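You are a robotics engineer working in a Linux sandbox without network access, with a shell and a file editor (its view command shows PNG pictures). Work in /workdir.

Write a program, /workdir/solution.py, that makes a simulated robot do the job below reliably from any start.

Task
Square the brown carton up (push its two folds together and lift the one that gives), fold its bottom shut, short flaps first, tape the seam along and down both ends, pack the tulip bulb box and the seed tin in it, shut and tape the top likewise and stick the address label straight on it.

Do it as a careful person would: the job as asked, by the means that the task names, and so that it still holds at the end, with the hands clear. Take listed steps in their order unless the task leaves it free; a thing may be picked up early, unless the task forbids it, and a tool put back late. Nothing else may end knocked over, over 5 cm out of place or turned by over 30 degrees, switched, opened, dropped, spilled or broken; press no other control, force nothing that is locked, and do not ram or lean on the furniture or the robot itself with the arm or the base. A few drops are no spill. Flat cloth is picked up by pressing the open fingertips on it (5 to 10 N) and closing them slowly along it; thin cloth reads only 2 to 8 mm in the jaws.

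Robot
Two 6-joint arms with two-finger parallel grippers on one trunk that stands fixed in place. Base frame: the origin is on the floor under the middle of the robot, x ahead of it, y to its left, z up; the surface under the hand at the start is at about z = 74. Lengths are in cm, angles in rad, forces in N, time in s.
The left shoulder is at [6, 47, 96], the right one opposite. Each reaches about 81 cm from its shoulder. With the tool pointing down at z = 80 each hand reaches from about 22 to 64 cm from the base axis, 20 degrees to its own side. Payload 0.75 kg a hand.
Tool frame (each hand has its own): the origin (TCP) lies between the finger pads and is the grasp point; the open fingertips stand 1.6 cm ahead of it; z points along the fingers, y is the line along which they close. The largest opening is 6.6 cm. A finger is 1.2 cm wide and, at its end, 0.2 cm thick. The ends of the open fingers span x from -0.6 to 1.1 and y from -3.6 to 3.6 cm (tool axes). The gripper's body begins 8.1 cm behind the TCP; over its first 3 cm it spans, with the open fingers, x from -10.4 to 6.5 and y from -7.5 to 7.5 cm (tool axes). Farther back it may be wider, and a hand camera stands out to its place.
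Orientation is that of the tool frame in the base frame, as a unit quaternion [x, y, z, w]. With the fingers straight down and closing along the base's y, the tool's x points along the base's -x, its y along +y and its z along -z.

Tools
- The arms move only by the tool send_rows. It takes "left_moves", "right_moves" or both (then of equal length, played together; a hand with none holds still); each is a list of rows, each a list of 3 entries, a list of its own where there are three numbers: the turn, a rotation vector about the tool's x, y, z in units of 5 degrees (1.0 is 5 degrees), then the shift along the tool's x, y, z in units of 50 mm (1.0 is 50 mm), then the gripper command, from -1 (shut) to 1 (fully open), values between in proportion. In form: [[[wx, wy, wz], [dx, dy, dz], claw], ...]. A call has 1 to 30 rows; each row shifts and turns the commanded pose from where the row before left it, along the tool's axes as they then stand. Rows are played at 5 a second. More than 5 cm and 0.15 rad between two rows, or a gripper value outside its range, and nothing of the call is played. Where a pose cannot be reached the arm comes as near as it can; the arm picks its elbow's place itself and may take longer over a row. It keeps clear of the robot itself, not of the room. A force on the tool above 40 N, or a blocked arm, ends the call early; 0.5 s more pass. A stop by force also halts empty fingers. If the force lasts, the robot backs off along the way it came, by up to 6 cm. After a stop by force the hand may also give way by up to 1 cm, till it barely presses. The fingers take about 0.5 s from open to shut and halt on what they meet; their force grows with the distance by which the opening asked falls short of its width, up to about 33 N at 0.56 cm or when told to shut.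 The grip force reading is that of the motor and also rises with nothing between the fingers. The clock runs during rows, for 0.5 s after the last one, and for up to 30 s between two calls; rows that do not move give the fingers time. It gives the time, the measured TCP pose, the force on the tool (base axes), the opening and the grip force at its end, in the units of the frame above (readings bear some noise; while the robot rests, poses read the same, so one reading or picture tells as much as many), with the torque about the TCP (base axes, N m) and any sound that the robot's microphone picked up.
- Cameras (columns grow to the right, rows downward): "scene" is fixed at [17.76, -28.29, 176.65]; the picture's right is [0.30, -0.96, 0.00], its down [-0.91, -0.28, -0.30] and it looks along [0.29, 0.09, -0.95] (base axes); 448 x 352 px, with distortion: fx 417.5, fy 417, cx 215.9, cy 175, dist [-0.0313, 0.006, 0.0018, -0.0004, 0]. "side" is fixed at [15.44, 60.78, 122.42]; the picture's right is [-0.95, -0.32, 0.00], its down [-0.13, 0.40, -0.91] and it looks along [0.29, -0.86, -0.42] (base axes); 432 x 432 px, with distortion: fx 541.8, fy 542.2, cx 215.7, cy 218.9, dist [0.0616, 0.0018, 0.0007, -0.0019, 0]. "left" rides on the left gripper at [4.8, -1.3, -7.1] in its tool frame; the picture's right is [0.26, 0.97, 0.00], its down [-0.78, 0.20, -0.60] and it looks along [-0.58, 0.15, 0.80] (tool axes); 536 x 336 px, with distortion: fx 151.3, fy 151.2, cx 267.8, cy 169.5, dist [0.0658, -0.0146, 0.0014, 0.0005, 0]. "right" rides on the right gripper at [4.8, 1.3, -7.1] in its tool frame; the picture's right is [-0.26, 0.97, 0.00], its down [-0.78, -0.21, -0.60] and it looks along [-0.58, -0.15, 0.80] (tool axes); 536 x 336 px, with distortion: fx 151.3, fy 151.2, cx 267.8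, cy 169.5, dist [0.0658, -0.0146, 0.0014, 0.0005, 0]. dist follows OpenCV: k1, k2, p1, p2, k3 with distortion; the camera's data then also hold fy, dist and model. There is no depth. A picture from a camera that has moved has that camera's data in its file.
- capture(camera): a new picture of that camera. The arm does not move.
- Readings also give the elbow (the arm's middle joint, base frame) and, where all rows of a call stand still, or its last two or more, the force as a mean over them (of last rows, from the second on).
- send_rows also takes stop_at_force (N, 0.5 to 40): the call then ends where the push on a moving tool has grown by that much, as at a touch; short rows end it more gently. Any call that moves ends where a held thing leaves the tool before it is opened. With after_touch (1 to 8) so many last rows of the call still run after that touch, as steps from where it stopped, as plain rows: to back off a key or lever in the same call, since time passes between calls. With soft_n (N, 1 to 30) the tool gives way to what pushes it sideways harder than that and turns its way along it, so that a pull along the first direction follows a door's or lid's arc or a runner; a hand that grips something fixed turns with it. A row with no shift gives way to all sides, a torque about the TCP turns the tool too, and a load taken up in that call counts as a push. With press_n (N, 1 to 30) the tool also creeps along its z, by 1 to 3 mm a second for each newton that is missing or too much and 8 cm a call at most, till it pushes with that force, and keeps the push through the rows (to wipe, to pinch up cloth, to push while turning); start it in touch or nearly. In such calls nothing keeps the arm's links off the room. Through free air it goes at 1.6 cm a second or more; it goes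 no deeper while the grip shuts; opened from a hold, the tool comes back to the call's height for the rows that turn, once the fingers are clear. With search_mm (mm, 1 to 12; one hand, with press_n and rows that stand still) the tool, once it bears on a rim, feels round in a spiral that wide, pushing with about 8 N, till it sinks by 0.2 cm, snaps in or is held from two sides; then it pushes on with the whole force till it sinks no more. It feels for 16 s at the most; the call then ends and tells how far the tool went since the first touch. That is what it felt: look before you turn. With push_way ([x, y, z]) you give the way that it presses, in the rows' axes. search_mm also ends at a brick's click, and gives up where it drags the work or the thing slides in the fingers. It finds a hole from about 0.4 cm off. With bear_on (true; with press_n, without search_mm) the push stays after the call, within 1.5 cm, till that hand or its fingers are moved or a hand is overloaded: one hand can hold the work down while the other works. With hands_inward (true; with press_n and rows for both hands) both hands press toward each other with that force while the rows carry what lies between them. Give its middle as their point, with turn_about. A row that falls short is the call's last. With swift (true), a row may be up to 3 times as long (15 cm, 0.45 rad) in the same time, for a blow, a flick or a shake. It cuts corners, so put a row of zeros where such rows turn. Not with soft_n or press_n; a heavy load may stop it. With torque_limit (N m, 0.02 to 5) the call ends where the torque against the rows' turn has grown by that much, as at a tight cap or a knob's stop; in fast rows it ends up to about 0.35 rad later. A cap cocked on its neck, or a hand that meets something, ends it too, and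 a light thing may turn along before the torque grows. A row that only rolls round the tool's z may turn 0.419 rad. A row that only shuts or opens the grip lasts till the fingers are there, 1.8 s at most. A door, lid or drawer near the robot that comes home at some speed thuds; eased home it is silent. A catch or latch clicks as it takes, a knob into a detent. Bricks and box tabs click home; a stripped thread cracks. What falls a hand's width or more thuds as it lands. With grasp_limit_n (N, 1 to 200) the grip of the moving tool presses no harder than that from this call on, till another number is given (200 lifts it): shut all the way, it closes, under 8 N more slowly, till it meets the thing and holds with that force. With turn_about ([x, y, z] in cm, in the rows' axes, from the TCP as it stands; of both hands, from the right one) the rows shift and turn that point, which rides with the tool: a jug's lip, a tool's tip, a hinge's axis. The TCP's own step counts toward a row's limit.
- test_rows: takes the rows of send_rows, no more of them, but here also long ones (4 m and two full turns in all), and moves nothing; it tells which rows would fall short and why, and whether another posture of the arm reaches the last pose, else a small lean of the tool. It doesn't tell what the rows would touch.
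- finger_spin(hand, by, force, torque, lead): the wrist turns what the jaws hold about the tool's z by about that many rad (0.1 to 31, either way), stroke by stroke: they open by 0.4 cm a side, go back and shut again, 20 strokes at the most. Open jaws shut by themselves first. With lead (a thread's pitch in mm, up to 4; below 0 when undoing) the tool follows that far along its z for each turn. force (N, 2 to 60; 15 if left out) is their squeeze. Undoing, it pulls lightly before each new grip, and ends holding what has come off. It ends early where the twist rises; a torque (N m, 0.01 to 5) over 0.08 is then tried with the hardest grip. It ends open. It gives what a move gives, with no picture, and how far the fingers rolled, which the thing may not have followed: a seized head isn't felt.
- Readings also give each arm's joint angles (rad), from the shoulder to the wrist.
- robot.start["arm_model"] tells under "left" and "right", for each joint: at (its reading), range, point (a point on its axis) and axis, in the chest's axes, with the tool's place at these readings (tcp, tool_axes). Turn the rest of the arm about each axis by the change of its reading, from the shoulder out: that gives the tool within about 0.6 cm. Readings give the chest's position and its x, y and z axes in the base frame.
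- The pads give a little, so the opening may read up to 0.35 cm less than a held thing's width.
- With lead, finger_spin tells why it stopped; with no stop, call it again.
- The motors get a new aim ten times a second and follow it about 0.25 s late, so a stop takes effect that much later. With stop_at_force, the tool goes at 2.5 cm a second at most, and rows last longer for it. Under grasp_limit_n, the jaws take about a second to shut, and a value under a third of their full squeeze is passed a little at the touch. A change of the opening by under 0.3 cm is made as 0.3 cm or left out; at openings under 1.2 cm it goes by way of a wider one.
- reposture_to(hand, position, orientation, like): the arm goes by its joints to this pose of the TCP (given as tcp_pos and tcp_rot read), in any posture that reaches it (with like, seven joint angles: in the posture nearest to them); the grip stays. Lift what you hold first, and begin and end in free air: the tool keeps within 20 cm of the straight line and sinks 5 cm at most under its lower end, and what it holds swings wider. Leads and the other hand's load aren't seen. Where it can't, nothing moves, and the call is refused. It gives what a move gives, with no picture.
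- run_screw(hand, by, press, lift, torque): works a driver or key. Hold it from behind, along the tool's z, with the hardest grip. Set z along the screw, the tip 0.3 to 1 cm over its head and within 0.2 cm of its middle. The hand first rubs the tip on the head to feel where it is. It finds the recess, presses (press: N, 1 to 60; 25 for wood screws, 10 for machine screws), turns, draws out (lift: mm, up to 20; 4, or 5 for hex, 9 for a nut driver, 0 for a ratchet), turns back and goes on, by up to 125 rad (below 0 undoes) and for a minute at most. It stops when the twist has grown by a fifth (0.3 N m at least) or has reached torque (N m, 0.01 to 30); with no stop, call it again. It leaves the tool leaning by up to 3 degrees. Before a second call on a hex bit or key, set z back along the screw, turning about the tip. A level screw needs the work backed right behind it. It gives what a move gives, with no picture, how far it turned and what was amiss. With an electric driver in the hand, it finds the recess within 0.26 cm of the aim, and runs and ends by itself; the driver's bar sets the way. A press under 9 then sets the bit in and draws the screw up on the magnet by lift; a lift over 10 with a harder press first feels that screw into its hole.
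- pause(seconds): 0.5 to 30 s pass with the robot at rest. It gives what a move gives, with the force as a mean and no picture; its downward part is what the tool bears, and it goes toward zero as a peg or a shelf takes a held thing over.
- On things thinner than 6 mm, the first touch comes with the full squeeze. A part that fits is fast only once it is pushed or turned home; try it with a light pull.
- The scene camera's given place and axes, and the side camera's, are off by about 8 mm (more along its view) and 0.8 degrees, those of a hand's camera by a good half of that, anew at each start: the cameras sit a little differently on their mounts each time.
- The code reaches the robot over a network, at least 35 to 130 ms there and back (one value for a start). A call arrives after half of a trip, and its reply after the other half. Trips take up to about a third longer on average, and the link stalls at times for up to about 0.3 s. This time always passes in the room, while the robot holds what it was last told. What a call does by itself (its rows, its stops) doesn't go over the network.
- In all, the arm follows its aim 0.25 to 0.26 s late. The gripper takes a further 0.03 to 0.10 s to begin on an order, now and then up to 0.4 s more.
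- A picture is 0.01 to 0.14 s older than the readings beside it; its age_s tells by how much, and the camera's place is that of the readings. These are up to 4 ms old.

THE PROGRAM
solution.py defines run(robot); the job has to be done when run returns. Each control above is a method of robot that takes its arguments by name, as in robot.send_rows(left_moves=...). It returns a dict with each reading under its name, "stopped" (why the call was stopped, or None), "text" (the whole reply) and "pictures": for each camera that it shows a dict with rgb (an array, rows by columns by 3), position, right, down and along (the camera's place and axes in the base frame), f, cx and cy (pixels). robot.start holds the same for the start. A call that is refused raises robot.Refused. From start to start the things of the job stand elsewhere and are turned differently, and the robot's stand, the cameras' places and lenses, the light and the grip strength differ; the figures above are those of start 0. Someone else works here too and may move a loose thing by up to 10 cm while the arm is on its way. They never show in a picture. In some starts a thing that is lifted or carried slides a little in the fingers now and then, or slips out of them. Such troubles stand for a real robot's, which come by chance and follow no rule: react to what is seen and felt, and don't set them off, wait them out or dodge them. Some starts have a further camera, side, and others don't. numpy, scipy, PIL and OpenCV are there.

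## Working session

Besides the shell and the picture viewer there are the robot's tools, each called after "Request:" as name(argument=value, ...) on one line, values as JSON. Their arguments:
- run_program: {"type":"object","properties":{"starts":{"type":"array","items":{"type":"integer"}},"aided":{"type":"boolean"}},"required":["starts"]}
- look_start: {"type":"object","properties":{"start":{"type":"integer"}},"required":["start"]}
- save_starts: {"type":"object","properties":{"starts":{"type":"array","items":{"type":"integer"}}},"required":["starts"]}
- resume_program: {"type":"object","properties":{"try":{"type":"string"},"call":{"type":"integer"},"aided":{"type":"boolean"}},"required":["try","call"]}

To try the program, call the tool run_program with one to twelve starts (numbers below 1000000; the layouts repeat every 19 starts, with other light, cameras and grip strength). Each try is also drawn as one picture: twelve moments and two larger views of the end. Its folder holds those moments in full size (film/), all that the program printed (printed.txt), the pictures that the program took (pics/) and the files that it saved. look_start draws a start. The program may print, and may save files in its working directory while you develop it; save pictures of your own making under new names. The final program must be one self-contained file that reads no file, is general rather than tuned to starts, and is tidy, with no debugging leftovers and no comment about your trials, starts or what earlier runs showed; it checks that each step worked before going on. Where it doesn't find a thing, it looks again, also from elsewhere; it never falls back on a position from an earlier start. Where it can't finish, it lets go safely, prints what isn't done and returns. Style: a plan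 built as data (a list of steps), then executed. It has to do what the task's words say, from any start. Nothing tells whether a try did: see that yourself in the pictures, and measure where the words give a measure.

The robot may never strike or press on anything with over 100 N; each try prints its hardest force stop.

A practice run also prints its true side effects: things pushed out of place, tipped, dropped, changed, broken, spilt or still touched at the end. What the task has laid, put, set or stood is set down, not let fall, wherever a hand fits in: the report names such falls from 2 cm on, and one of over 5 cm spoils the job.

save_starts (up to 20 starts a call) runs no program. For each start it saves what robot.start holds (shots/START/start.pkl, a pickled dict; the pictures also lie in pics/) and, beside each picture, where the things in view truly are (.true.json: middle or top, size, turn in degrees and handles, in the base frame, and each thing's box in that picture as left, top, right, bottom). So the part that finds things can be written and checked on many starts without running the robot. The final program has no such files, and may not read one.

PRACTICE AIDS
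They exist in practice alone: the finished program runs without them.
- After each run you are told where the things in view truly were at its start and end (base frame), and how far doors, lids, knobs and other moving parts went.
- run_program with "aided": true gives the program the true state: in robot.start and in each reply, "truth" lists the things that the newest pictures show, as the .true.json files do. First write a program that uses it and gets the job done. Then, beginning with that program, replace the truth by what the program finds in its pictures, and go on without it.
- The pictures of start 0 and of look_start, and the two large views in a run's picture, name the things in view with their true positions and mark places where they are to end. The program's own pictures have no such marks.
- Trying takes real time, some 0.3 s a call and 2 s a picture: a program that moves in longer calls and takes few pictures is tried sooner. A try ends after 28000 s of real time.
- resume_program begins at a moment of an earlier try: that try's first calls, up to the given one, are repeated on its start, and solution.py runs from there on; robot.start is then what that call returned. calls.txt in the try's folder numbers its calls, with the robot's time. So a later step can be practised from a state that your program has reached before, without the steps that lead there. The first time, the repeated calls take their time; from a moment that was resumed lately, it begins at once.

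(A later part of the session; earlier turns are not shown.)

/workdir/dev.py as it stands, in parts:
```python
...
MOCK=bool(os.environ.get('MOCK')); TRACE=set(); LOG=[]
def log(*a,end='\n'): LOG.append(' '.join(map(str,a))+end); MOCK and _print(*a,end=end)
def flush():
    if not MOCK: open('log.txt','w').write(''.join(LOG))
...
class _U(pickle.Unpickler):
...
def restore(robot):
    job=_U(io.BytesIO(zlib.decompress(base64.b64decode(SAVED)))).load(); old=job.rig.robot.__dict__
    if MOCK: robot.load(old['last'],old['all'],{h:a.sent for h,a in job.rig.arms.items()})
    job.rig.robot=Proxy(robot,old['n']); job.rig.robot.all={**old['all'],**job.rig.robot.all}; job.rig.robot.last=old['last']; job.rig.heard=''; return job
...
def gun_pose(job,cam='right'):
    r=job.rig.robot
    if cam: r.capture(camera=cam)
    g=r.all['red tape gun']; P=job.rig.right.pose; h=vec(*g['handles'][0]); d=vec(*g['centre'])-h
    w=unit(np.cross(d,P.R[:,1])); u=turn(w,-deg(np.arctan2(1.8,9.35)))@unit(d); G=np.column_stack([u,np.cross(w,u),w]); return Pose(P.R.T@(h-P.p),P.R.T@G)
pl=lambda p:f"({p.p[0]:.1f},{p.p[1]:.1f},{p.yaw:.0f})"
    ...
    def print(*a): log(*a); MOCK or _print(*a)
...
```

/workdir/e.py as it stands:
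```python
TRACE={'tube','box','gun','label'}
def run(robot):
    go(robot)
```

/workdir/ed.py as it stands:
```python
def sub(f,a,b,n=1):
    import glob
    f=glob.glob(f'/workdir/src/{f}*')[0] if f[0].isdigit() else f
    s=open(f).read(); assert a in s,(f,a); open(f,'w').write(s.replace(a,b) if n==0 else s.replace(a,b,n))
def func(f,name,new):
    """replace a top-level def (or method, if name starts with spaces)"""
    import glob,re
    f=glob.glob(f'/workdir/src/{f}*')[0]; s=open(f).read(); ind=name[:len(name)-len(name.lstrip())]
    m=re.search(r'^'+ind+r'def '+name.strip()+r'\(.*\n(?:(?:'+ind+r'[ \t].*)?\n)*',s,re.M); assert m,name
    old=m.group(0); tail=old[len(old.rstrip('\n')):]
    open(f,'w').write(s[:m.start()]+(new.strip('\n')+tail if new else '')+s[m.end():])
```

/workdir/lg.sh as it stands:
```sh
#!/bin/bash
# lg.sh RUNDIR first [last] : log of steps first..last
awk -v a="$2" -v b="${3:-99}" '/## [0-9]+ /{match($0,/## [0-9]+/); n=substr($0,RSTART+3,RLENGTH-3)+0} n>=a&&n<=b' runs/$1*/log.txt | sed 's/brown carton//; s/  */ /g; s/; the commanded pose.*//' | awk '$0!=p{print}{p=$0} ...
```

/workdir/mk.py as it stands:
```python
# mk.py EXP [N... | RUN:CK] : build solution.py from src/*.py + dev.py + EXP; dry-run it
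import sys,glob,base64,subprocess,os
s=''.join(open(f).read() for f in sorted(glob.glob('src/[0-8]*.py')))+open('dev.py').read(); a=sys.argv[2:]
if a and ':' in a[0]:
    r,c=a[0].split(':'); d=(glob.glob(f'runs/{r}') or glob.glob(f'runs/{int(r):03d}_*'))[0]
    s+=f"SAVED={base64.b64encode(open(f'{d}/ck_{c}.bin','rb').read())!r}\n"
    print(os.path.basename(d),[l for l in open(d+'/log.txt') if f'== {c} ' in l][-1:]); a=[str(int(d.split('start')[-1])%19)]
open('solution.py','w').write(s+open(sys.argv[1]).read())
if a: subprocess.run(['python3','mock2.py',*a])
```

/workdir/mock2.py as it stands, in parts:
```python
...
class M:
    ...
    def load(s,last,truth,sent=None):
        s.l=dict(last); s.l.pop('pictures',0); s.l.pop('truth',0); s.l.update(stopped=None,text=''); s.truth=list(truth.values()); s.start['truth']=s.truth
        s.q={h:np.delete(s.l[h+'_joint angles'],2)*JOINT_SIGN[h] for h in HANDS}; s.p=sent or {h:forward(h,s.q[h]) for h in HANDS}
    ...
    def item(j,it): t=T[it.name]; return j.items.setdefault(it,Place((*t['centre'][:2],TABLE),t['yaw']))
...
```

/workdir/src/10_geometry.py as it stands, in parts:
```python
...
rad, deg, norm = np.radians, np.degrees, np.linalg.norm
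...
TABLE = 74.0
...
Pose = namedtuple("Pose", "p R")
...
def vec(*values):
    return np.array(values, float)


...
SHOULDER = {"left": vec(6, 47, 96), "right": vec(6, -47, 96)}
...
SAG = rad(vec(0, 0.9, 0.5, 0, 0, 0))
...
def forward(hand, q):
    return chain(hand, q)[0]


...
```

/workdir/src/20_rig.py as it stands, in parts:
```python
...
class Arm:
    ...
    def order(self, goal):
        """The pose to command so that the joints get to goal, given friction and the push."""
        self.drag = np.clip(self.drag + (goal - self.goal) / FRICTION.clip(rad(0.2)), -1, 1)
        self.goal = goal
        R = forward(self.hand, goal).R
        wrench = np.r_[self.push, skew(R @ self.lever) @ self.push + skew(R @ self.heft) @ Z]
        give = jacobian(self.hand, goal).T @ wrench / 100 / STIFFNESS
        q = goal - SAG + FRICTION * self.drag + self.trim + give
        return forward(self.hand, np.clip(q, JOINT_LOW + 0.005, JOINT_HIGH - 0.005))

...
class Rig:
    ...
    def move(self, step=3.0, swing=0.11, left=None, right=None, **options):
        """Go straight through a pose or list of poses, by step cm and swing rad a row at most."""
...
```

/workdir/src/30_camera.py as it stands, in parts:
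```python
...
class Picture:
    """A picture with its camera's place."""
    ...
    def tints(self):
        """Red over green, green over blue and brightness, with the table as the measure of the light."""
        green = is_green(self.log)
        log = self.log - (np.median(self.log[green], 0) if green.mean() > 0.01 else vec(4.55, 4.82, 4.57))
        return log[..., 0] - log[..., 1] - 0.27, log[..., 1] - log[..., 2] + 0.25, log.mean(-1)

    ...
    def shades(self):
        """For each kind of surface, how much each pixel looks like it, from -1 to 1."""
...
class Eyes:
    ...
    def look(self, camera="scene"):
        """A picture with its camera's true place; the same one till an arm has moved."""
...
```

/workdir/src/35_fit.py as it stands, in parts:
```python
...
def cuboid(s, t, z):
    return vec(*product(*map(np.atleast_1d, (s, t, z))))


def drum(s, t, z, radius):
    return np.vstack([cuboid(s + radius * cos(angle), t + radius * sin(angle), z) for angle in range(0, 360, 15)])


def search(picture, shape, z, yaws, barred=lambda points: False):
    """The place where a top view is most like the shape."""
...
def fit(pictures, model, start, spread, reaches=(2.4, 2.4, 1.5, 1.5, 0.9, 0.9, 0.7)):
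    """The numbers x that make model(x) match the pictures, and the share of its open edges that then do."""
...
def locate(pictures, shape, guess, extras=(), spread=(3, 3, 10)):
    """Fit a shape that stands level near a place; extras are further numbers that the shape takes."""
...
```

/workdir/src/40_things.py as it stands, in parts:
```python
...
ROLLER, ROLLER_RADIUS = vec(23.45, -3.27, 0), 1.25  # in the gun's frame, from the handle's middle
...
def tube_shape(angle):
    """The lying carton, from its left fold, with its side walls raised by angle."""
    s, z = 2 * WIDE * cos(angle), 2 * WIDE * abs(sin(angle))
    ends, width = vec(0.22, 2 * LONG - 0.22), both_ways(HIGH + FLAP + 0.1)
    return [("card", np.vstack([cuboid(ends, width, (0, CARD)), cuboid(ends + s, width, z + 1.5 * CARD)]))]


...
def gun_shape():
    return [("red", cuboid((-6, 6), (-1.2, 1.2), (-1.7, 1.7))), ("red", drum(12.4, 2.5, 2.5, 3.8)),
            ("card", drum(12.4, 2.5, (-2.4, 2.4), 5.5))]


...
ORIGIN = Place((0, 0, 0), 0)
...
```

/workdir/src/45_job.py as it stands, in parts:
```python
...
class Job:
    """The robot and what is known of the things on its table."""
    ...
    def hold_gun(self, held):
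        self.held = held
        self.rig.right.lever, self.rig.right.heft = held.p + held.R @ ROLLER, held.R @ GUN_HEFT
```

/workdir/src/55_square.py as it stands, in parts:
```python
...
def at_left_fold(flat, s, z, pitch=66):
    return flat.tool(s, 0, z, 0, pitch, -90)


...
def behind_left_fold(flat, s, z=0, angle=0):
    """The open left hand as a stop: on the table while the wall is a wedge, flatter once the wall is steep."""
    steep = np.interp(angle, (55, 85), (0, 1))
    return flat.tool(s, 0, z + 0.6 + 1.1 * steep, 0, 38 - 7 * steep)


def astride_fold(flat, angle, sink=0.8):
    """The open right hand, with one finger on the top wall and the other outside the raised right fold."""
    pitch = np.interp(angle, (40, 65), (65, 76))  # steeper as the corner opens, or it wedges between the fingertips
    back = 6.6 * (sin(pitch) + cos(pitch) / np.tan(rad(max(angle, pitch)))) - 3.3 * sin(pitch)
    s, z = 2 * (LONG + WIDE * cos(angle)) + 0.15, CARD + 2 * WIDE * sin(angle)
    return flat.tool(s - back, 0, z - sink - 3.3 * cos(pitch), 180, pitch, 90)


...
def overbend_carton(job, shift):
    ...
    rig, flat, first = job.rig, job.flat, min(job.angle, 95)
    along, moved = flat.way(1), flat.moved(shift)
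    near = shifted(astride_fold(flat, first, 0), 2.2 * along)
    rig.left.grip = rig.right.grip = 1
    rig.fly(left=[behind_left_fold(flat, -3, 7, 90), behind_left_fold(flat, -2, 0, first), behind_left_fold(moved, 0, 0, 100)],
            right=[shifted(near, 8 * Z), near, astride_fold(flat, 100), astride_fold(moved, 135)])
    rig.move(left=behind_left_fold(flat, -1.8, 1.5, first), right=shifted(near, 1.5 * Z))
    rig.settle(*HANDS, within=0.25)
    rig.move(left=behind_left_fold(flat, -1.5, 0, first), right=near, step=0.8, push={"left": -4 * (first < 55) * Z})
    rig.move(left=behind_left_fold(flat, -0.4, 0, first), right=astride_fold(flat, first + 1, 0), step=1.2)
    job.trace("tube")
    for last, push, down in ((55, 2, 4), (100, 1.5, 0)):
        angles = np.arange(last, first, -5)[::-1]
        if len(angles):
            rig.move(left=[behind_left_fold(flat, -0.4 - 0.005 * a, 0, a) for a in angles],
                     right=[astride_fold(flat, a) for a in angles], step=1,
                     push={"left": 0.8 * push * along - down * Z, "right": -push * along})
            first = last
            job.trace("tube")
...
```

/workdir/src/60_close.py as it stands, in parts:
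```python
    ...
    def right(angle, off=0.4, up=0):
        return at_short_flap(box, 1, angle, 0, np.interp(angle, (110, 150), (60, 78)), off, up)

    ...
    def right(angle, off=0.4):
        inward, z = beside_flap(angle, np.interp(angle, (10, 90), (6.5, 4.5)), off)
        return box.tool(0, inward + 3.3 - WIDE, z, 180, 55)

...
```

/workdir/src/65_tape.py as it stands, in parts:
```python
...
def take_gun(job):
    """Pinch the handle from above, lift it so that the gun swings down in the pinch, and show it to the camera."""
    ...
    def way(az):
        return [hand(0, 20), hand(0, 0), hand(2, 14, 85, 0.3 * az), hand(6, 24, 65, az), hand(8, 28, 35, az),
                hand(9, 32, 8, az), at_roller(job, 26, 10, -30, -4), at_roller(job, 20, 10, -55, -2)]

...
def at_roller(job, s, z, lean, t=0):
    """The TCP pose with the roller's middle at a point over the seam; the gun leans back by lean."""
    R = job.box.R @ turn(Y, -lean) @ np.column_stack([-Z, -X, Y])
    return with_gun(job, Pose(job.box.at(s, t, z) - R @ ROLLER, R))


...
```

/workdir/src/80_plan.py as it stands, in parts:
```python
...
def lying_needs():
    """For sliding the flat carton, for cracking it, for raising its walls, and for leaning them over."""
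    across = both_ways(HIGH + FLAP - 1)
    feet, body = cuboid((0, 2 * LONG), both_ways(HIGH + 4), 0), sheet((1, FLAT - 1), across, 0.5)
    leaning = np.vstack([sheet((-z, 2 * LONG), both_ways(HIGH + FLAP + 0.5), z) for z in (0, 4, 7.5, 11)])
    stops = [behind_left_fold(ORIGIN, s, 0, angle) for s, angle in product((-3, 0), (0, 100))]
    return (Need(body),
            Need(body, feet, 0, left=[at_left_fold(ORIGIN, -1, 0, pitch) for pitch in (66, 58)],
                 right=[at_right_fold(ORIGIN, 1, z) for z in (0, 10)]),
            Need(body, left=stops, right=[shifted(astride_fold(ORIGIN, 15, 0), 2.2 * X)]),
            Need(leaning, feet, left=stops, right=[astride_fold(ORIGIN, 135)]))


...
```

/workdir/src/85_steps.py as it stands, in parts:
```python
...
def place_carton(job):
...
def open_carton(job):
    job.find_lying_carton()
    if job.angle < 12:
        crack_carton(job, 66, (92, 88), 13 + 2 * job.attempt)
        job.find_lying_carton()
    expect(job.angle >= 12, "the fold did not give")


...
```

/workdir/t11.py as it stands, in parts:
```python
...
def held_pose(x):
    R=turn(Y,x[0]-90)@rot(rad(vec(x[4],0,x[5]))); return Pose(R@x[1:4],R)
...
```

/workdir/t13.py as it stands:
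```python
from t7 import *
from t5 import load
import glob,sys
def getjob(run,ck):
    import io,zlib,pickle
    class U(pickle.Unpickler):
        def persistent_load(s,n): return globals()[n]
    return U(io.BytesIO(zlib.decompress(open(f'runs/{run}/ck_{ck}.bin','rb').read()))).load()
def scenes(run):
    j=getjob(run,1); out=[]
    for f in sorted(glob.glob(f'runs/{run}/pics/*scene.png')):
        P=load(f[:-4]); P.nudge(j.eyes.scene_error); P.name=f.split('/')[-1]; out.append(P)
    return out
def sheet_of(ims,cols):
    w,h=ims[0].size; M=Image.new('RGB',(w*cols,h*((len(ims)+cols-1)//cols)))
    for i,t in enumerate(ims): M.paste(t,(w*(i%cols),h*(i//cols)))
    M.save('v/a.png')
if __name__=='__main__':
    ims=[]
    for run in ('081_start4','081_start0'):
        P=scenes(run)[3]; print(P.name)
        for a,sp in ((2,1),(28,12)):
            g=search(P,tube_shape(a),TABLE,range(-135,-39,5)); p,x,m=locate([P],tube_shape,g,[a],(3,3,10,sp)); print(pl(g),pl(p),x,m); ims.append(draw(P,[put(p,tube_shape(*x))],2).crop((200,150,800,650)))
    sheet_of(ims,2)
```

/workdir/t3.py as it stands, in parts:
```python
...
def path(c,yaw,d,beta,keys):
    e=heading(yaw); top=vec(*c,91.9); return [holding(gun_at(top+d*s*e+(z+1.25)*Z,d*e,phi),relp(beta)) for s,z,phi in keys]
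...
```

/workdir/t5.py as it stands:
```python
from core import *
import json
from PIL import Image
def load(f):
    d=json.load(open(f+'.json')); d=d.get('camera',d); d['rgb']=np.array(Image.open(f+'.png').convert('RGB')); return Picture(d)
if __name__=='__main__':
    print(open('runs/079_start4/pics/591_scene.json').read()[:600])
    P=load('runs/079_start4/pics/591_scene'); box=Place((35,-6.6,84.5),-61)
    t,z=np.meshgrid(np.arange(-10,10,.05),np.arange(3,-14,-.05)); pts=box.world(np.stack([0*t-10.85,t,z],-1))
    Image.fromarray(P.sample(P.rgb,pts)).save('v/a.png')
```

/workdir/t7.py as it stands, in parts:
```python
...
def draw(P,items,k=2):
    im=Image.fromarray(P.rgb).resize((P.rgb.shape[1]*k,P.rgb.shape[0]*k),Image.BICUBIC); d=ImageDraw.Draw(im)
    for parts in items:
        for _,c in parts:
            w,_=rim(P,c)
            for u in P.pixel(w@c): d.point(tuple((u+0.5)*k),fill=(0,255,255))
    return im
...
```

```bash
cd /workdir; cat > /tmp/p.py <<'E'
import sys; sys.path.insert(0,'/workdir')
from ed import *
sub('20','''        R = forward(self.hand, goal).R
        wrench''','''        p, R = forward(self.hand, goal)
        wrench''')
sub('20','''        q = goal - SAG''','''        give[0] = np.clip(give[0], *vec(-4, 4) / norm(p - SHOULDER[self.hand]))  # more would count as a blocked arm
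        q = goal - SAG''')
sub('80','left=[at_left_fold(ORIGIN, -1, 0, pitch) for pitch in (66, 58)]','left=[at_left_fold(ORIGIN, s, 0, pitch) for s, pitch in ((1, 66), (-1, 66), (-2, 58))]')
sub('55','''    rig.move(left=behind_left_fold(flat, -1.5, 0, first), right=near, step=0.8, push={"left": -4 * (first < 55) * Z})
    rig.move(left=behind_left_fold(flat, -0.4, 0, first), right=astride_fold(flat, first + 1, 0), step=1.2)
''','''    rig.move(left=behind_left_fold(flat, -1.2, 0.2, first), right=near, step=0.35)
    rig.move(left=behind_left_fold(flat, -0.4, 0, first), right=astride_fold(flat, first + 1, 0), step=0.5,
             push={"left": -4 * (first < 55) * Z})
''')
sub('85','''    if job.angle < 12:
        crack_carton''','''    if job.angle < 12:
        place_carton(job)
        crack_carton''')
E
python3 /tmp/p.py; python3 mk.py e.py 0 2 13 | cut -c1-300
```

```text
0 calls 410 rows 3048 13s {'7.stand_carton r stand': 0.5}
2 calls 398 rows 2924 13s {'5.crack_carton l feeder': -0.5, '7.stand_carton r stand': 0.2, '11.go l stand': -0.7, '11.turn_over l stand': -0.1, '17.shift_carton l stand': -0.5}
13 calls 411 rows 3057 13s {'5.crack_carton l feeder': -0.0, '6.overbend_carton l room': -0.44, '6.overbend_carton l jump room': -0.46, '7.stand_carton l room': -0.44, '8.crease_short_flaps l room': -1.54, '8.fold_short_flaps l room': -1.45, '9.pin_short_flaps l room': -0.44, '10.return_gun l room':
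```

Request:
run_program(starts=[0,7], aided=true)

```text
start 0: the program ran to its end; ended at 437 s after 265 calls; force stops 0; side effects: none; picture: runs/087_start0/film.png
truly, at the start (base frame, cm): brown carton middle [43.0, -22.6, 74.2], turned -95.0 degrees; tulip bulb box middle [40.0, 0.0, 77.5], turned 1.0 degrees; brown carton inside top [38.6, -22.2, 81.8], turned -95.0 degrees; seed tin middle [44.1, 11.4, 77.7], turned -57.0 degrees; address label middle [60.1, -1.1, 81.5], turned -90.0 degrees; brown carton back wall middle [41.8, -37.5, 75.1], turned to 178.0 degrees (shut 90.0, open 0.0); brown carton back bottom flap middle [32.9, -36.8, 75.1], turned to 0.0 degrees (shut 90.0, open 0.0); brown carton back top flap middle [50.7, -38.2, 75.1], turned to 0.0 degrees (shut 90.0, open 0.0); brown carton left bottom flap middle [34.8, -18.9, 74.8], turned to 0.0 degrees (shut 90.0, open 0.0); label feeder middle [62.7, -1.1, 77.7], turned -90.0 degrees; brown carton front bottom flap middle [34.2, -21.8, 74.2], turned to 0.0 degrees (shut 90.0, open 0.0); brown carton left wall middle [43.3, -19.6, 74.8], turned to 2.0 degrees (shut 90.0, open 0.0); brown carton front top flap middle [51.9, -23.3, 74.2], turned to 0.0 degrees (shut 90.0, open 0.0); brown carton left top flap middle [51.7, -20.3, 74.8], turned to 0.0 degrees (shut 90.0, open 0.0); red tape gun middle [49.5, -60.9, 76.9], turned -7.0 degrees
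truly, at the end (base frame, cm): brown carton middle [32.0, -16.8, 86.6], turned -59.0 degrees; tulip bulb box middle [48.0, 25.8, 77.5], turned 1.0 degrees; brown carton inside top [38.6, -12.9, 91.1], turned -59.0 degrees; seed tin middle [52.8, 16.6, 77.7], turned -56.0 degrees; address label middle [60.1, -1.1, 81.5], turned -90.0 degrees
truly, parts that move: brown carton back wall turns from 90 (shut) to 0 (open) degrees: 178 at the start, 45 to 178 on the way, 91.5 at the end; brown carton back bottom flap turns from 90 (shut) to 0 (open) degrees: 0 at the start, -6.5 to 90.3 on the way, 53 at the end; brown carton back top flap turns from 90 (shut) to 0 (open) degrees: 0 at the start, -3.2 to 1.2 on the way, -0.3 at the end; brown carton left bottom flap turns from 90 (shut) to 0 (open) degrees: 0 at the start, 0 to 94.7 on the way, 88.2 at the end; brown carton front bottom flap turns from 90 (shut) to 0 (open) degrees: 0 at the start, -0.3 to 90.4 on the way, 52.3 at the end; brown carton left wall turns from 90 (shut) to 0 (open) degrees: 2 at the start, 2 to 135 on the way, 88.5 at the end; brown carton front top flap turns from 90 (shut) to 0 (open) degrees: 0 at the start, 0 to 4.4 on the way, 1.4 at the end; brown carton left top flap turns from 90 (shut) to 0 (open) degrees: 0 at the start, 0 to 0 on the way, -0 at the end
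Trouble with 'tape the bottom': stopped in row 7 (right hand): the held thing left the tool; the commanded pose is now the measured one
GAVE UP at 10

start 7: the program ran to its end; ended at 495 s after 295 calls; force stops 0; side effects: none; picture: runs/087_start7/film.png
truly, at the start (base frame, cm): brown carton middle [35.8, -10.6, 74.2], turned -88.0 degrees; tulip bulb box middle [29.3, 10.2, 77.5], turned 1.0 degrees; brown carton inside top [31.4, -10.8, 81.8], turned -88.0 degrees; seed tin middle [27.2, 18.5, 77.7], turned -98.0 degrees; address label middle [48.2, 11.4, 81.5], turned -112.0 degrees; label feeder middle [50.6, 10.4, 77.7], turned -112.0 degrees; brown carton left wall middle [35.7, -7.6, 74.8], turned to 2.0 degrees (shut 90.0, open 0.0); brown carton left bottom flap middle [27.2, -7.9, 74.8], turned to 0.0 degrees (shut 90.0, open 0.0); brown carton front bottom flap middle [26.9, -10.9, 74.2], turned to 0.0 degrees (shut 90.0, open 0.0); brown carton left top flap middle [44.2, -7.2, 74.8], turned to 0.0 degrees (shut 90.0, open 0.0); brown carton front top flap middle [44.7, -10.2, 74.2], turned to 0.0 degrees (shut 90.0, open 0.0); brown carton back wall middle [36.4, -25.6, 75.1], turned to 178.0 degrees (shut 90.0, open 0.0); brown carton back bottom flap middle [27.5, -25.9, 75.1], turned to 0.0 degrees (shut 90.0, open 0.0); brown carton back top flap middle [45.3, -25.2, 75.1], turned to 0.0 degrees (shut 90.0, open 0.0); leaflet middle [71.6, -12.0, 87.3], turned -90.0 degrees
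truly, at the end (base frame, cm): brown carton middle [31.3, -15.5, 86.6], turned -61.0 degrees; tulip bulb box middle [51.6, 23.9, 77.5], turned 2.0 degrees; brown carton inside top [38.0, -11.7, 91.1], turned -61.0 degrees; seed tin middle [41.8, 32.2, 77.7], turned -98.0 degrees; address label middle [48.2, 11.4, 81.5], turned -112.0 degrees
truly, parts that move: brown carton left wall turns from 90 (shut) to 0 (open) degrees: 2 at the start, 2 to 135 on the way, 87.6 at the end; brown carton left bottom flap turns from 90 (shut) to 0 (open) degrees: 0 at the start, 0 to 92.7 on the way, 88.7 at the end; brown carton front bottom flap turns from 90 (shut) to 0 (open) degrees: 0 at the start, -8 to 90.4 on the way, 52.7 at the end; brown carton left top flap turns from 90 (shut) to 0 (open) degrees: 0 at the start, 0 to 0 on the way, 0 at the end; brown carton front top flap turns from 90 (shut) to 0 (open) degrees: 0 at the start, -0.9 to 2.6 on the way, 1.1 at the end; brown carton back wall turns from 90 (shut) to 0 (open) degrees: 178 at the start, 45 to 178 on the way, 92.4 at the end; brown carton back bottom flap turns from 90 (shut) to 0 (open) degrees: 0 at the start, -8 to 90.3 on the way, 53.1 at the end; brown carton back top flap turns from 90 (shut) to 0 (open) degrees: 0 at the start, -1.9 to 1.9 on the way, -0.1 at the end
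Trouble with 'square the carton up': the carton is not square
Trouble with 'tape the bottom': the tape gun is not to be seen in the hand
GAVE UP at 10
```

```bash
cd /workdir; ./lg.sh 087_start0 6 | grep -v "tip" | cut -c1-170; ./lg.sh 087_start7 6 6| cut -c1-150;  ./lg.sh 087_start7 7 | grep -v tip | cut -c1-170
```

```text
## 6 square the carton up
 see lying carton (39.7,-7.3,-94) [23.3] m=0.99 #139 | 
 leftW=22 c=[ 38. -25.4 77.4] yaw=-95 ez=0.00 a=[ 1. -0.08 0. ]
 leftW=49 c=[ 38.5 -21.9 80.6] yaw=-94 ez=0.03 a=[ 1. -0.07 0. ]
 leftW=87 c=[ 39.8 -16.1 82.5] yaw=-92 ez=0.06 a=[ 1. -0.04 0. ]
 [ 156 ["stopped in row 8 (right hand): the force on the tool changed by as much as was asked
 leftW=135 c=[ 38.7 -12.6 79.6] yaw=-95 ez=0.00 a=[ 1. -0.08 0. ]
 see lying carton (39.4,-6.9,-94) [88.7] m=0.81 #165 | 
== 7 call 165 t 271
## 7 stand the carton bottom up
 see lying carton (39.4,-6.9,-94) [88.7] m=0.81 #165 | 
 pinch [13 0]
 see standing carton (39.0,-12.0,-62) [ 4.4 3.9 1.7 -1.7 2.4 0. 0. ] m=0.39 #182 | wall [-0.7 -8.2 -5.2] 0.3
== 8 call 182 t 306
## 8 fold the bottom's short flaps
 see standing carton (39.0,-12.0,-62) [ 4.4 3.9 1.7 -1.7 2.4 0. 0. ] m=0.39 #182 | wall [-0.7 -8.2 -5.2] 0.3
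 see standing carton (39.3,-12.3,-62) [ 1.7 3. -0.2 53. 53. 0.1 -0.1] m=0.40 #193 | wall [-0.2 -8.4 -5.2] 0.5
== 9 call 193 t 326
## 9 fold the bottom's long flaps
 leftB=92 leftW=88 rightB=88 c=[ 38.8 -12.8 86.6] yaw=-61 ez=0.00 a=[ 0. 0. -1.]
 backB=90 leftB=90 leftW=88 rightB=90 c=[ 38.6 -12.9 86.6] yaw=-59 ez=0.00 a=[ 0. 0. -1.]
 backB=90 backT=-3 frontB=90 frontT=4 leftB=90 leftW=88 rightB=90 c=[ 38.2 -13.1 86.6] yaw=-59 ez=0.00 a=[ 0. 0. -1.]
 see standing carton (38.2,-13.0,-59) [ 1.2 90. 90. 90. 90. -0. 0.8] m=0.50 #252 | backB=90 backT=-3 frontB=90 frontT=4 leftB=90 leftW=88 rightB=90 c=[ 38.2 -13.1 86.6] y
== 10 call 252 t 415
## 10 tape the bottom
 [ 261 ['stopped in row 7 (right hand): the held thing left the tool
Trouble with 'tape the bottom': stopped in row 7 (right hand): the held thing left the tool
GAVE UP at 10
## 6 square the carton up
 see lying carton (31.5,5.3,-90) [39.1] m=0.89 #129 | front err [-0.4 0. ] -0.4
 l tip [31.5 5.7 74.6] err [0.48 0.67 0.01] [ 0.6 -0.1 0.4] F [-10. 22. 23.] w 6.6
 r tip [ 31.4 -23.7 82.8] err [0.33 0.04 0.12] [ 0.2 -0.9 -0.2] F [-2. -2. 0.] w 6.6
 leftW=23 c=[ 31.9 -12.3 77.3] yaw=-90 ez=0.00 a=[1. 0. 0.]
 l tip [31.5 6. 74.6] err [0.57 0.4 0.01] [ 0.4 -0.1 0.6] F [-4. 10. 15.] w 6.6
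 r tip [ 31.4 -21.2 85.1] err [-0.08 0.67 0.5 ] [ 1.7 -0.3 -0.1] F [ 1. 1. -3.] w 6.6
 leftW=23 c=[ 31.9 -12.3 77.3] yaw=-90 ez=0.00 a=[1. 0. 0.]
 l tip [31.5 6.2 75.7] err [-0.15 -0.22 -0.08] [-0.2 -0.1 -0.2] F [ 1. -1. 1.] w 6.6
 r tip [ 31.4 -10.6 87.9] err [-0.23 0.47 0.17] [ 1.1 0.4 -0. ] F [-2. -4. 0.] w 6.6
 leftW=23 c=[ 31.9 -12.3 77.3] yaw=-90 ez=0.00 a=[1. 0. 0.]
 l tip [31.6 9.3 94.7] err [-0.14 0.07 0.09] [ 0. -0.1 -0.5] F [ 3. -3. -1.] w 6.6
 r tip [ 31.4 -11.6 83.4] err [-0.3 0.18 -0.45] [0. 0.4 0.4] F [-3. -2. 1.] w 6.6
 leftW=17 c=[ 31.7 -17.1 76.7] yaw=-91 ez=0.00 a=[ 1. -0.01 0. ]
 see lying carton (32.2,0.9,-91) [15.8] m=0.98 #156 | front err [0.4 0.1] 0.4
Trouble with 'square the carton up': the carton is not square
 see lying carton (32.3,0.9,-91) [15.8] m=0.98 #160 | front err [0.4 0.1] 0.4
 l tip [32.3 1.3 74.6] err [0.51 0.6 0.02] [ 0.6 -0.1 0.4] F [-10. 20. 22.] w 6.6
 r tip [ 31.9 -31.1 77.4] err [ 0.46 -0.01 0.1 ] [ 0. -0.3 -0.6] F [-2. -1. 1.] w 6.6
 leftW=16 c=[ 31.7 -17.1 76.5] yaw=-91 ez=0.00 a=[ 1. -0.01 0. ]
 l tip [32.3 1.5 74.6] err [ 0.53 0.21 -0. ] [ 0.3 -0.1 0.7] F [-0. 8. 12.] w 6.6
 r tip [ 32. -25.6 85.1] err [0.18 0.51 0.48] [ 1.4 -0.5 -0.9] F [-0. -1. -3.] w 6.6
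 leftW=52 c=[ 31.6 -13.4 80.5] yaw=-91 ez=0.01 a=[ 1. -0.02 0. ]
 l tip [32.3 1.8 75.7] err [ 0.3 0.45 -0.5 ] [ 0.3 -0.2 0.3] F [1. 2. 0.] w 6.6
 r tip [ 32.1 -15.1 87.9] err [0.34 0.46 0.58] [ 1.3 -0.5 -0.7] F [-2. -4. 4.] w 6.6
 leftW=99 c=[31.7 -7.7 81.8] yaw=-91 ez=0.00 a=[ 1. -0.01 0. ]
 [ 178 ["stopped in row 8 (right hand): the force on the tool changed by as much as was asked
 l tip [32.3 8.9 94.7] err [-0.05 -0. 0.07] [-0. -0.7 -0.1] F [ 0. -1. 1.] w 6.6
 r tip [ 31.9 -12.3 84.2] err [-0.15 0.13 0.01] [0.2 0.1 0.1] F [ 3. 2. -1.] w 6.6
 leftW=135 c=[31.2 -8.2 79.7] yaw=-91 ez=0.00 a=[ 1. -0.01 0. ]
 see lying carton (31.6,-2.0,-90) [87.6] m=1.00 #187 | front err [0.3 0.3] -0.3
== 7 call 187 t 320
## 7 stand the carton bottom up
 see lying carton (31.6,-2.0,-90) [87.6] m=1.00 #187 | front err [0.3 0.3] -0.3
 pinch [13 0]
 see standing carton (39.2,-11.9,-60) [ 2.8 -9.1 3.5 2. 3. -0. 0. ] m=0.33 #205 | wall [-0.8 -8.3 -5.2] -0.1
== 8 call 205 t 355
## 8 fold the bottom's short flaps
 see standing carton (39.2,-11.9,-60) [ 2.8 -9.1 3.5 2. 3. -0. 0. ] m=0.33 #205 | wall [-0.8 -8.3 -5.2] -0.1
 see standing carton (39.3,-11.8,-60) [ 1.1 -9.7 3.9 53. 53. 0.5 0.1] m=0.40 #214 | wall [-0.2 -8.4 -5.2] -0.0
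== 9 call 214 t 374
## 9 fold the bottom's long flaps
 frontB=-8 leftB=88 leftW=88 rightB=85 c=[ 38.7 -12.1 86.6] yaw=-60 ez=0.00 a=[ 0. 0. -1.]
 backB=90 frontB=-8 leftB=90 leftW=88 rightB=90 c=[ 38.4 -12.1 86.6] yaw=-59 ez=0.00 a=[ 0. 0. -1.]
 backB=90 frontB=90 leftB=90 leftW=88 c=[ 38.4 -12.2 86.6] yaw=-59 ez=0.00 a=[ 0. 0. -1.]
 see standing carton (38.5,-12.0,-59) [ 0.9 90. 90. 90. 90. 0.5 -0.1] m=0.63 #279 | backB=90 frontB=90 frontT=3 leftB=90 leftW=88 rightB=90 c=[ 38.2 -12.3 86.6] yaw=-59 e
== 10 call 279 t 467
## 10 tape the bottom
 see held [57.2 0. -0. 0.9 0. -0. ] m=0.03 #291 true 57.7 [0.3 0.4 0.5] roller err [-0.5 -0.1 0.3]
Trouble with 'tape the bottom': the tape gun is not to be seen in the hand
THUD GAVE UP at 10
```

```bash
cd /workdir; sed -n '254,266p' runs/087_start0/calls.txt; ls runs/087_start0/film runs/087_start7/pics | grep -v json | tr '\n' ' ' | cut -c1-1500; cat > /tmp/q.py <<'E'
import sys; sys.path.insert(0,'/workdir')
from t13 import *
F=sorted(glob.glob('runs/087_start7/pics/*.png'))[-2:]
ims=[Image.open(f).convert('RGB') for f in F]
G=sorted(glob.glob('runs/087_start0/film/*.png'))
ims+=[Image.open(f).convert('RGB') for f in G[-2:]]
ims=[i.resize((540,int(540*i.size[1]/i.size[0]))).crop((0,0,540,400)) for i in ims]
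sheet_of(ims,2)
E
python3 /tmp/q.py
```

```text
254 418.5 s send_rows
255 420.3 s send_rows
256 421.3 s send_rows
257 422.2 s send_rows
258 423.2 s send_rows
259 424.2 s send_rows
260 426.1 s send_rows
261 428.6 s send_rows
262 429.9 s send_rows
263 431.4 s send_rows
264 435.8 s send_rows
265 436.8 s send_rows
runs/087_start0/film: 00_0s.png 01_21s.png 02_61s.png 03_93s.png 04_119s.png 05_144s.png 06_191s.png 07_237s.png 08_258s.png 09_306s.png 10_395s.png 11_437s.png  runs/087_start7/pics: 000_left.png 000_right.png 000_scene.png 000_side.png 006_scene.png 009_left.png 013_left.png 016_left.png 020_left.png 023_left.png 027_left.png 030_left.png 034_left.png 037_scene.png 040_right.png 044_right.png 048_right.png 051_right.png 055_right.png 058_right.png 062_right.png 065_right.png 068_scene.png 074_left.png 091_scene.png 096_left.png 109_scene.png 126_scene.png 152_scene.png 162_scene.png 164_scene.png 166_scene.png 174_scene.png 181_scene.png 185_scene.png 194_scene.png 196_scene.png 198_scene.png 205_scene.png 212_scene.png 231_scene.png 240_scene.png 264_scene.png 277_scene.png 290_scene.png 306_scene.png 317_scene.png 318_right.png 
```

View /workdir/v/a.png

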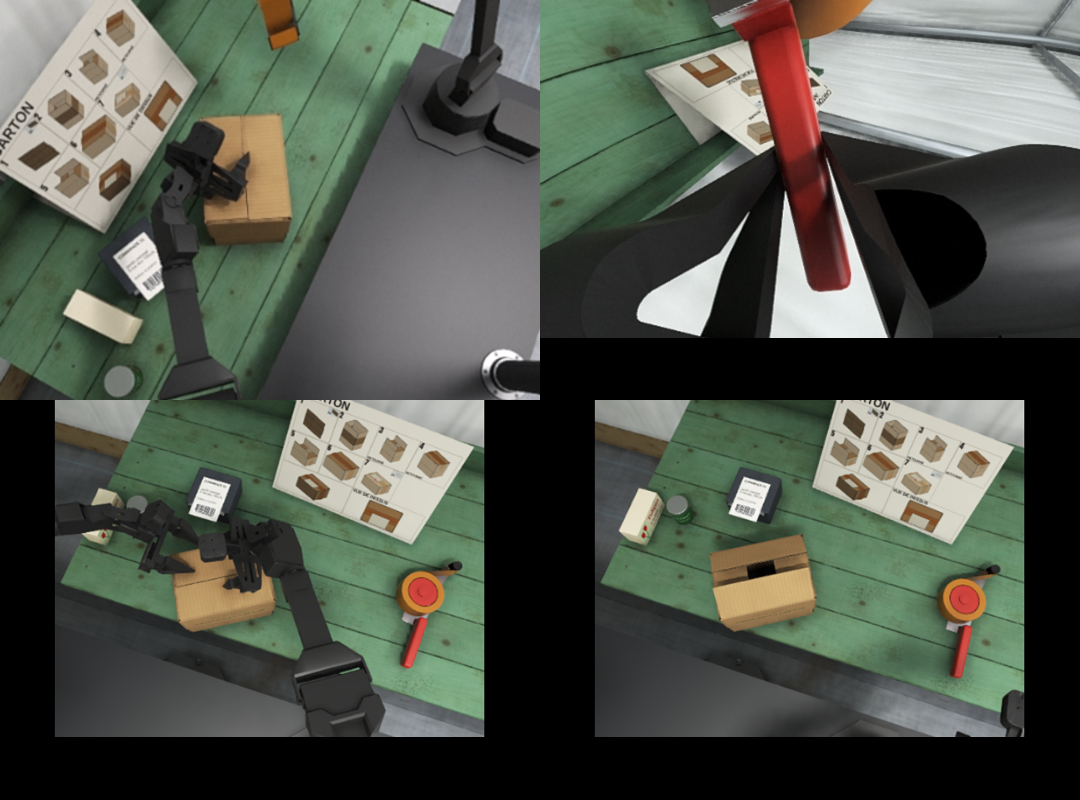

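```bash
cd /workdir; cat > /tmp/p.py <<'E'
import sys; sys.path.insert(0,'/workdir')
from ed import *
sub('65','at_roller(job, 26, 10, -30, -4), at_roller(job, 20, 10, -55, -2)]','at_roller(job, 26, 10, -30, -4), at_roller(job, 14, 5, -35, -5)]')
E
python3 /tmp/p.py; cat > e1.py <<'E'
TRACE={'tube'}
def run(robot):
    job=restore(robot)
    if MOCK: robot.job=job
    rig=job.rig; D=[]
    Job.find_gun_in_hand=lambda j:0
    take_gun(job)
    if not MOCK: job.hold_gun(gun_pose(job))
    for st in ((14,5,-35,-5),(10,4,-15,-6),(18,3,-10,-6),(8,6,-45,-6)):
        rig.move(right=at_roller(job,*st),step=2.5,hold=2)
        if not MOCK: D.append(([{k:getattr(job.eyes.look(c),k) for k in ('rgb','p','R','K','dist')} for c in ('scene','left','right')],tuple(rig.right.pose),tuple(gun_pose(job,None))))
    pickle.dump(D,open('g.pkl','wb'))
    flush()
E
python3 mk.py e1.py 087_start7:10 | tail -1 | cut -c1-200; cat > /tmp/q.py <<'E'
import sys; sys.path.insert(0,'/workdir')
from t13 import *
P=[p for p in scenes('087_start7') if p.name.startswith('152')][0]; P.covered=False; ims=[]
for a,sp in ((2,1),(28,12),(55,15),(23,5)):
    g=search(P,tube_shape(a),TABLE,range(-135,-39,5)); p,x,m=locate([P],tube_shape,g,[a],(3,3,10,sp)); print(pl(g),pl(p),x,m)
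print(pl(getjob('087_start7',5).flat))
E
python3 /tmp/q.py
```

```text
087_start7 ['== 10 call 279 t 467\n']
(33.0,4.5,-90) (32.4,4.8,-88) [4.33] 0.4508670520231214
(31.5,5.5,-90) (31.6,5.4,-90) [37.9] 0.8671875
(31.5,4.0,-90) (31.5,5.3,-90) [39.06] 0.8943089430894309
(32.0,6.0,-90) (32.3,5.5,-90) [23.18] 0.936046511627907
(32.0,4.5,-88)
```

Request:
resume_program(try="087_start7", call=279, aided=true)

```text
start 7: the program ran to its end; ended at 495 s after 25 calls; force stops 0; side effects: order carton back bottom is still touched; order carton front bottom is still touched; order gun is still touched; picture: runs/088_start7/film.png
truly, at the start (base frame, cm): brown carton middle [35.8, -10.6, 74.2], turned -88.0 degrees; tulip bulb box middle [29.3, 10.2, 77.5], turned 1.0 degrees; brown carton inside top [31.4, -10.8, 81.8], turned -88.0 degrees; seed tin middle [27.2, 18.5, 77.7], turned -98.0 degrees; address label middle [48.2, 11.4, 81.5], turned -112.0 degrees; label feeder middle [50.6, 10.4, 77.7], turned -112.0 degrees; brown carton left wall middle [35.7, -7.6, 74.8], turned to 2.0 degrees (shut 90.0, open 0.0); brown carton left bottom flap middle [27.2, -7.9, 74.8], turned to 0.0 degrees (shut 90.0, open 0.0); brown carton front bottom flap middle [26.9, -10.9, 74.2], turned to 0.0 degrees (shut 90.0, open 0.0); brown carton left top flap middle [44.2, -7.2, 74.8], turned to 0.0 degrees (shut 90.0, open 0.0); brown carton front top flap middle [44.7, -10.2, 74.2], turned to 0.0 degrees (shut 90.0, open 0.0); brown carton back wall middle [36.4, -25.6, 75.1], turned to 178.0 degrees (shut 90.0, open 0.0); brown carton back bottom flap middle [27.5, -25.9, 75.1], turned to 0.0 degrees (shut 90.0, open 0.0); brown carton back top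 flap middle [45.3, -25.2, 75.1], turned to 0.0 degrees (shut 90.0, open 0.0); leaflet middle [71.6, -12.0, 87.3], turned -90.0 degrees
truly, at the end (base frame, cm): brown carton middle [31.3, -16.2, 86.6], turned -59.0 degrees; tulip bulb box middle [51.6, 23.9, 77.5], turned 2.0 degrees; brown carton inside top [37.9, -12.2, 91.1], turned -59.0 degrees; seed tin middle [41.8, 32.2, 77.7], turned -98.0 degrees; address label middle [48.2, 11.4, 81.5], turned -112.0 degrees; brown carton back bottom flap middle [41.4, -10.6, 91.8], turned to 88.7 degrees (shut 90.0, open 0.0); brown carton right bottom flap middle [41.7, -18.2, 91.3], turned to 90.2 degrees (shut 90.0, open 0.0); brown carton front bottom flap middle [34.6, -14.2, 91.7], turned to 90.3 degrees (shut 90.0, open 0.0); brown carton back wall middle [44.7, -8.6, 86.6], turned to 91.8 degrees (shut 90.0, open 0.0); brown carton right wall middle [43.6, -21.5, 86.6], turned to 88.2 degrees (shut 90.0, open 0.0); brown carton left bottom flap middle [34.3, -6.6, 91.3], turned to 90.0 degrees (shut 90.0, open 0.0); red tape gun middle [40.4, -27.7, 111.0], turned 122.0 degrees; brown carton left wall middle [32.5, -3.3, 86.6], turned to 88.2 degrees (shut 90.0, open 0.0); brown carton back top flap middle [44.8, -8.5, 77.8], turned to -2.6 degrees (shut 90.0, open 0.0); brown carton right top flap middle [43.6, -21.5, 78.1], turned to -0.0 degrees (shut 90.0, open 0.0); brown carton front top flap middle [31.6, -16.1, 77.8], turned to 4.4 degrees (shut 90.0, open 0.0)
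truly, parts that move: brown carton left wall turns from 90 (shut) to 0 (open) degrees: 2 at the start, 2 to 135 on the way, 88.2 at the end; brown carton left bottom flap turns from 90 (shut) to 0 (open) degrees: 0 at the start, 0 to 93.2 on the way, 90 at the end; brown carton front bottom flap turns from 90 (shut) to 0 (open) degrees: 0 at the start, -8.1 to 90.4 on the way, 90.3 at the end; brown carton left top flap turns from 90 (shut) to 0 (open) degrees: 0 at the start, 0 to 0 on the way, 0 at the end; brown carton front top flap turns from 90 (shut) to 0 (open) degrees: 0 at the start, -0.5 to 5.1 on the way, 4.4 at the end; brown carton back wall turns from 90 (shut) to 0 (open) degrees: 178 at the start, 45 to 178 on the way, 91.8 at the end; brown carton back bottom flap turns from 90 (shut) to 0 (open) degrees: 0 at the start, -8.1 to 90.3 on the way, 88.7 at the end; brown carton back top flap turns from 90 (shut) to 0 (open) degrees: 0 at the start, -3.2 to 2.4 on the way, -2.6 at the end
```

```bash
cd /workdir; cat > t15.py <<'E'
from t13 import *
import pickle
def pic(d):
    P=Picture.__new__(Picture); P.__dict__.update(d); P.log=np.log(P.rgb.astype(np.float32)+12); return P
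def data(run): return [([pic(d) for d in ps],Pose(*t),Pose(*h)) for ps,t,h in pickle.load(open(f'runs/{run}/g.pkl','rb'))]
if __name__=='__main__':
    ims=[]
    for ps,tool,h in data(sys.argv[1]):
        shape=gun_shape()+[("grey", drum(*ROLLER[:2], (-2.4, 2.4), ROLLER_RADIUS))]
        m=[(s,(c@h.R.T+h.p)@tool.R.T+tool.p) for s,c in shape]; ims.append(draw(ps[1],[m],1))
    sheet_of(ims,2)
E
python3 t15.py 088_start7
```

```text
(no output)
```

View /workdir/v/a.png

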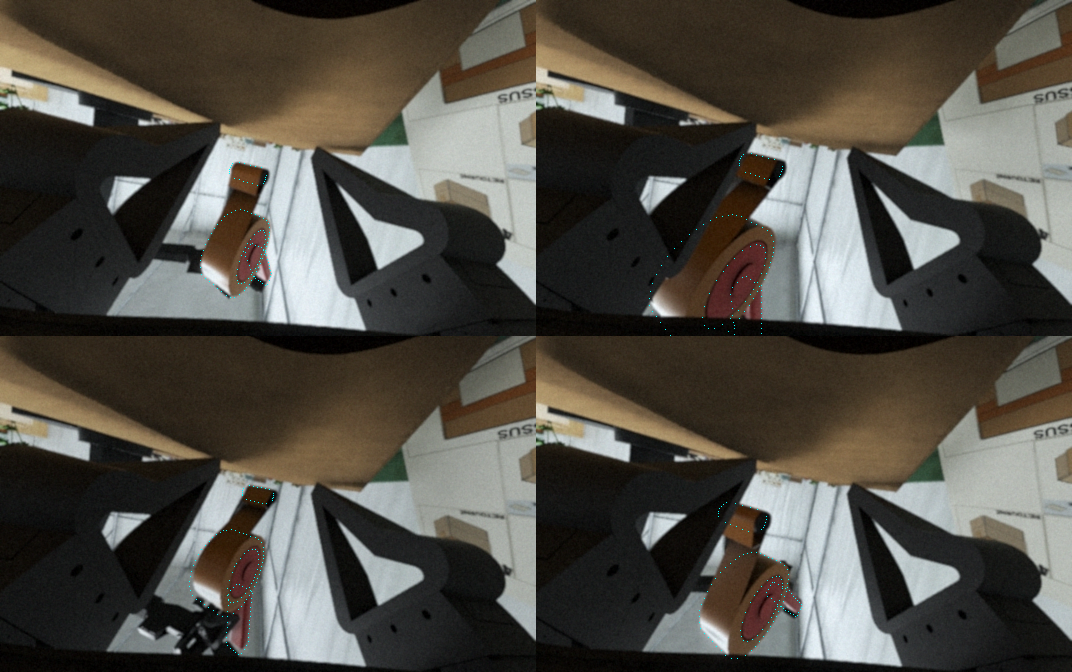

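```bash
cd /workdir; cat > /tmp/q.py <<'E'
import sys; sys.path.insert(0,'/workdir')
from t15 import *
for ps,tool,h in data('088_start7'):
    for name,shape,pp in (('left',[("warm", drum(12.4, 2.5, (-2.4, 2.4), 5.5)),("warm",cuboid((21,24.3),(-2.2,-2),(-2.4,2.4)))],ps[1:2]),('scene',gun_shape(),ps[:1])):
        for P in pp: P.shades['warm']=np.clip((P.tints[0]-0.15)/0.15,-1,1).astype(np.float32)
        def model(x):
            held = held_pose(*x)
            return [(shade, (corners @ held.R.T + held.p) @ tool.R.T + tool.p) for shade, corners in shape]
        R=[fit(pp, model, vec(angle, 0, 0, 0.9, 0, 0), (8, 0.6, 0.2, 0.3, 1.5, 1.5)) for angle in (26, 34, 42, 50, 58,66)]
        x,m=max(R,key=lambda r:r[1]); H=held_pose(*x)
        print(name,[round(r[1],2).item() for r in R],x.round(1),'true',round(deg(np.arctan2(h.R[0,0],h.R[2,0])),1),(h.R.T@h.p).round(1),'roller err uvw',(h.R.T@(H.p+H.R@ROLLER-h.p-h.R@ROLLER)).round(1))
E
python3 /tmp/q.py
```

```text
left [0.0, 0.1, 0.35, 0.33, 0.33, 0.31] [49.2  0.5  0.   0.6  0.7 -0.7] true 47.8 [-0.2  0.5  0.2] roller err uvw [ 0.8 -0.5 -0.2]
scene [0.0, 0.0, 0.5, 0.5, 0.5, 0.5] [47.9  0.1  0.   0.6 -1.8  0.3] true 47.8 [-0.2  0.5  0.2] roller err uvw [0.4 0.  0.5]
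left [0.0, 0.12, 0.32, 0.29, 0.32, 0.27] [50.7  0.2  0.1  0.8 -0.1  0.5] true 48.0 [-0.4  0.4  0.2] roller err uvw [ 0.7  0.1 -0.5]
scene [0.01, 0.55, 0.55, 0.55, 0.55, 0.55] [46.3  0.4  0.1  0.3 -0.7  0.8] true 48.0 [-0.4  0.4  0.2] roller err uvw [0.8 0.2 0.9]
left [0.06, 0.06, 0.56, 0.54, 0.52, 0.51] [49.3 -0.   0.   0.6  0.9  0.1] true 48.5 [-0.4  0.4  0.2] roller err uvw [ 0.4 -0.3  0. ]
scene [0.01, 0.59, 0.59, 0.59, 0.58, 0.42] [46.5  0.3  0.1  0.3 -0.9  1.2] true 48.5 [-0.4  0.4  0.2] roller err uvw [0.7 0.3 1. ]
left [0.14, 0.15, 0.33, 0.35, 0.37, 0.38] [54.8 -0.5 -0.1  0.9  0.2 -0.9] true 48.3 [-0.1  0.5  0.2] roller err uvw [-0.4 -0.6 -1.9]
scene [0.03, 0.05, 0.56, 0.56, 0.55, 0.54] [48.   0.7  0.   0.6 -1.2  0.1] true 48.3 [-0.1  0.5  0.2] roller err uvw [ 0.9 -0.1  0.6]
```

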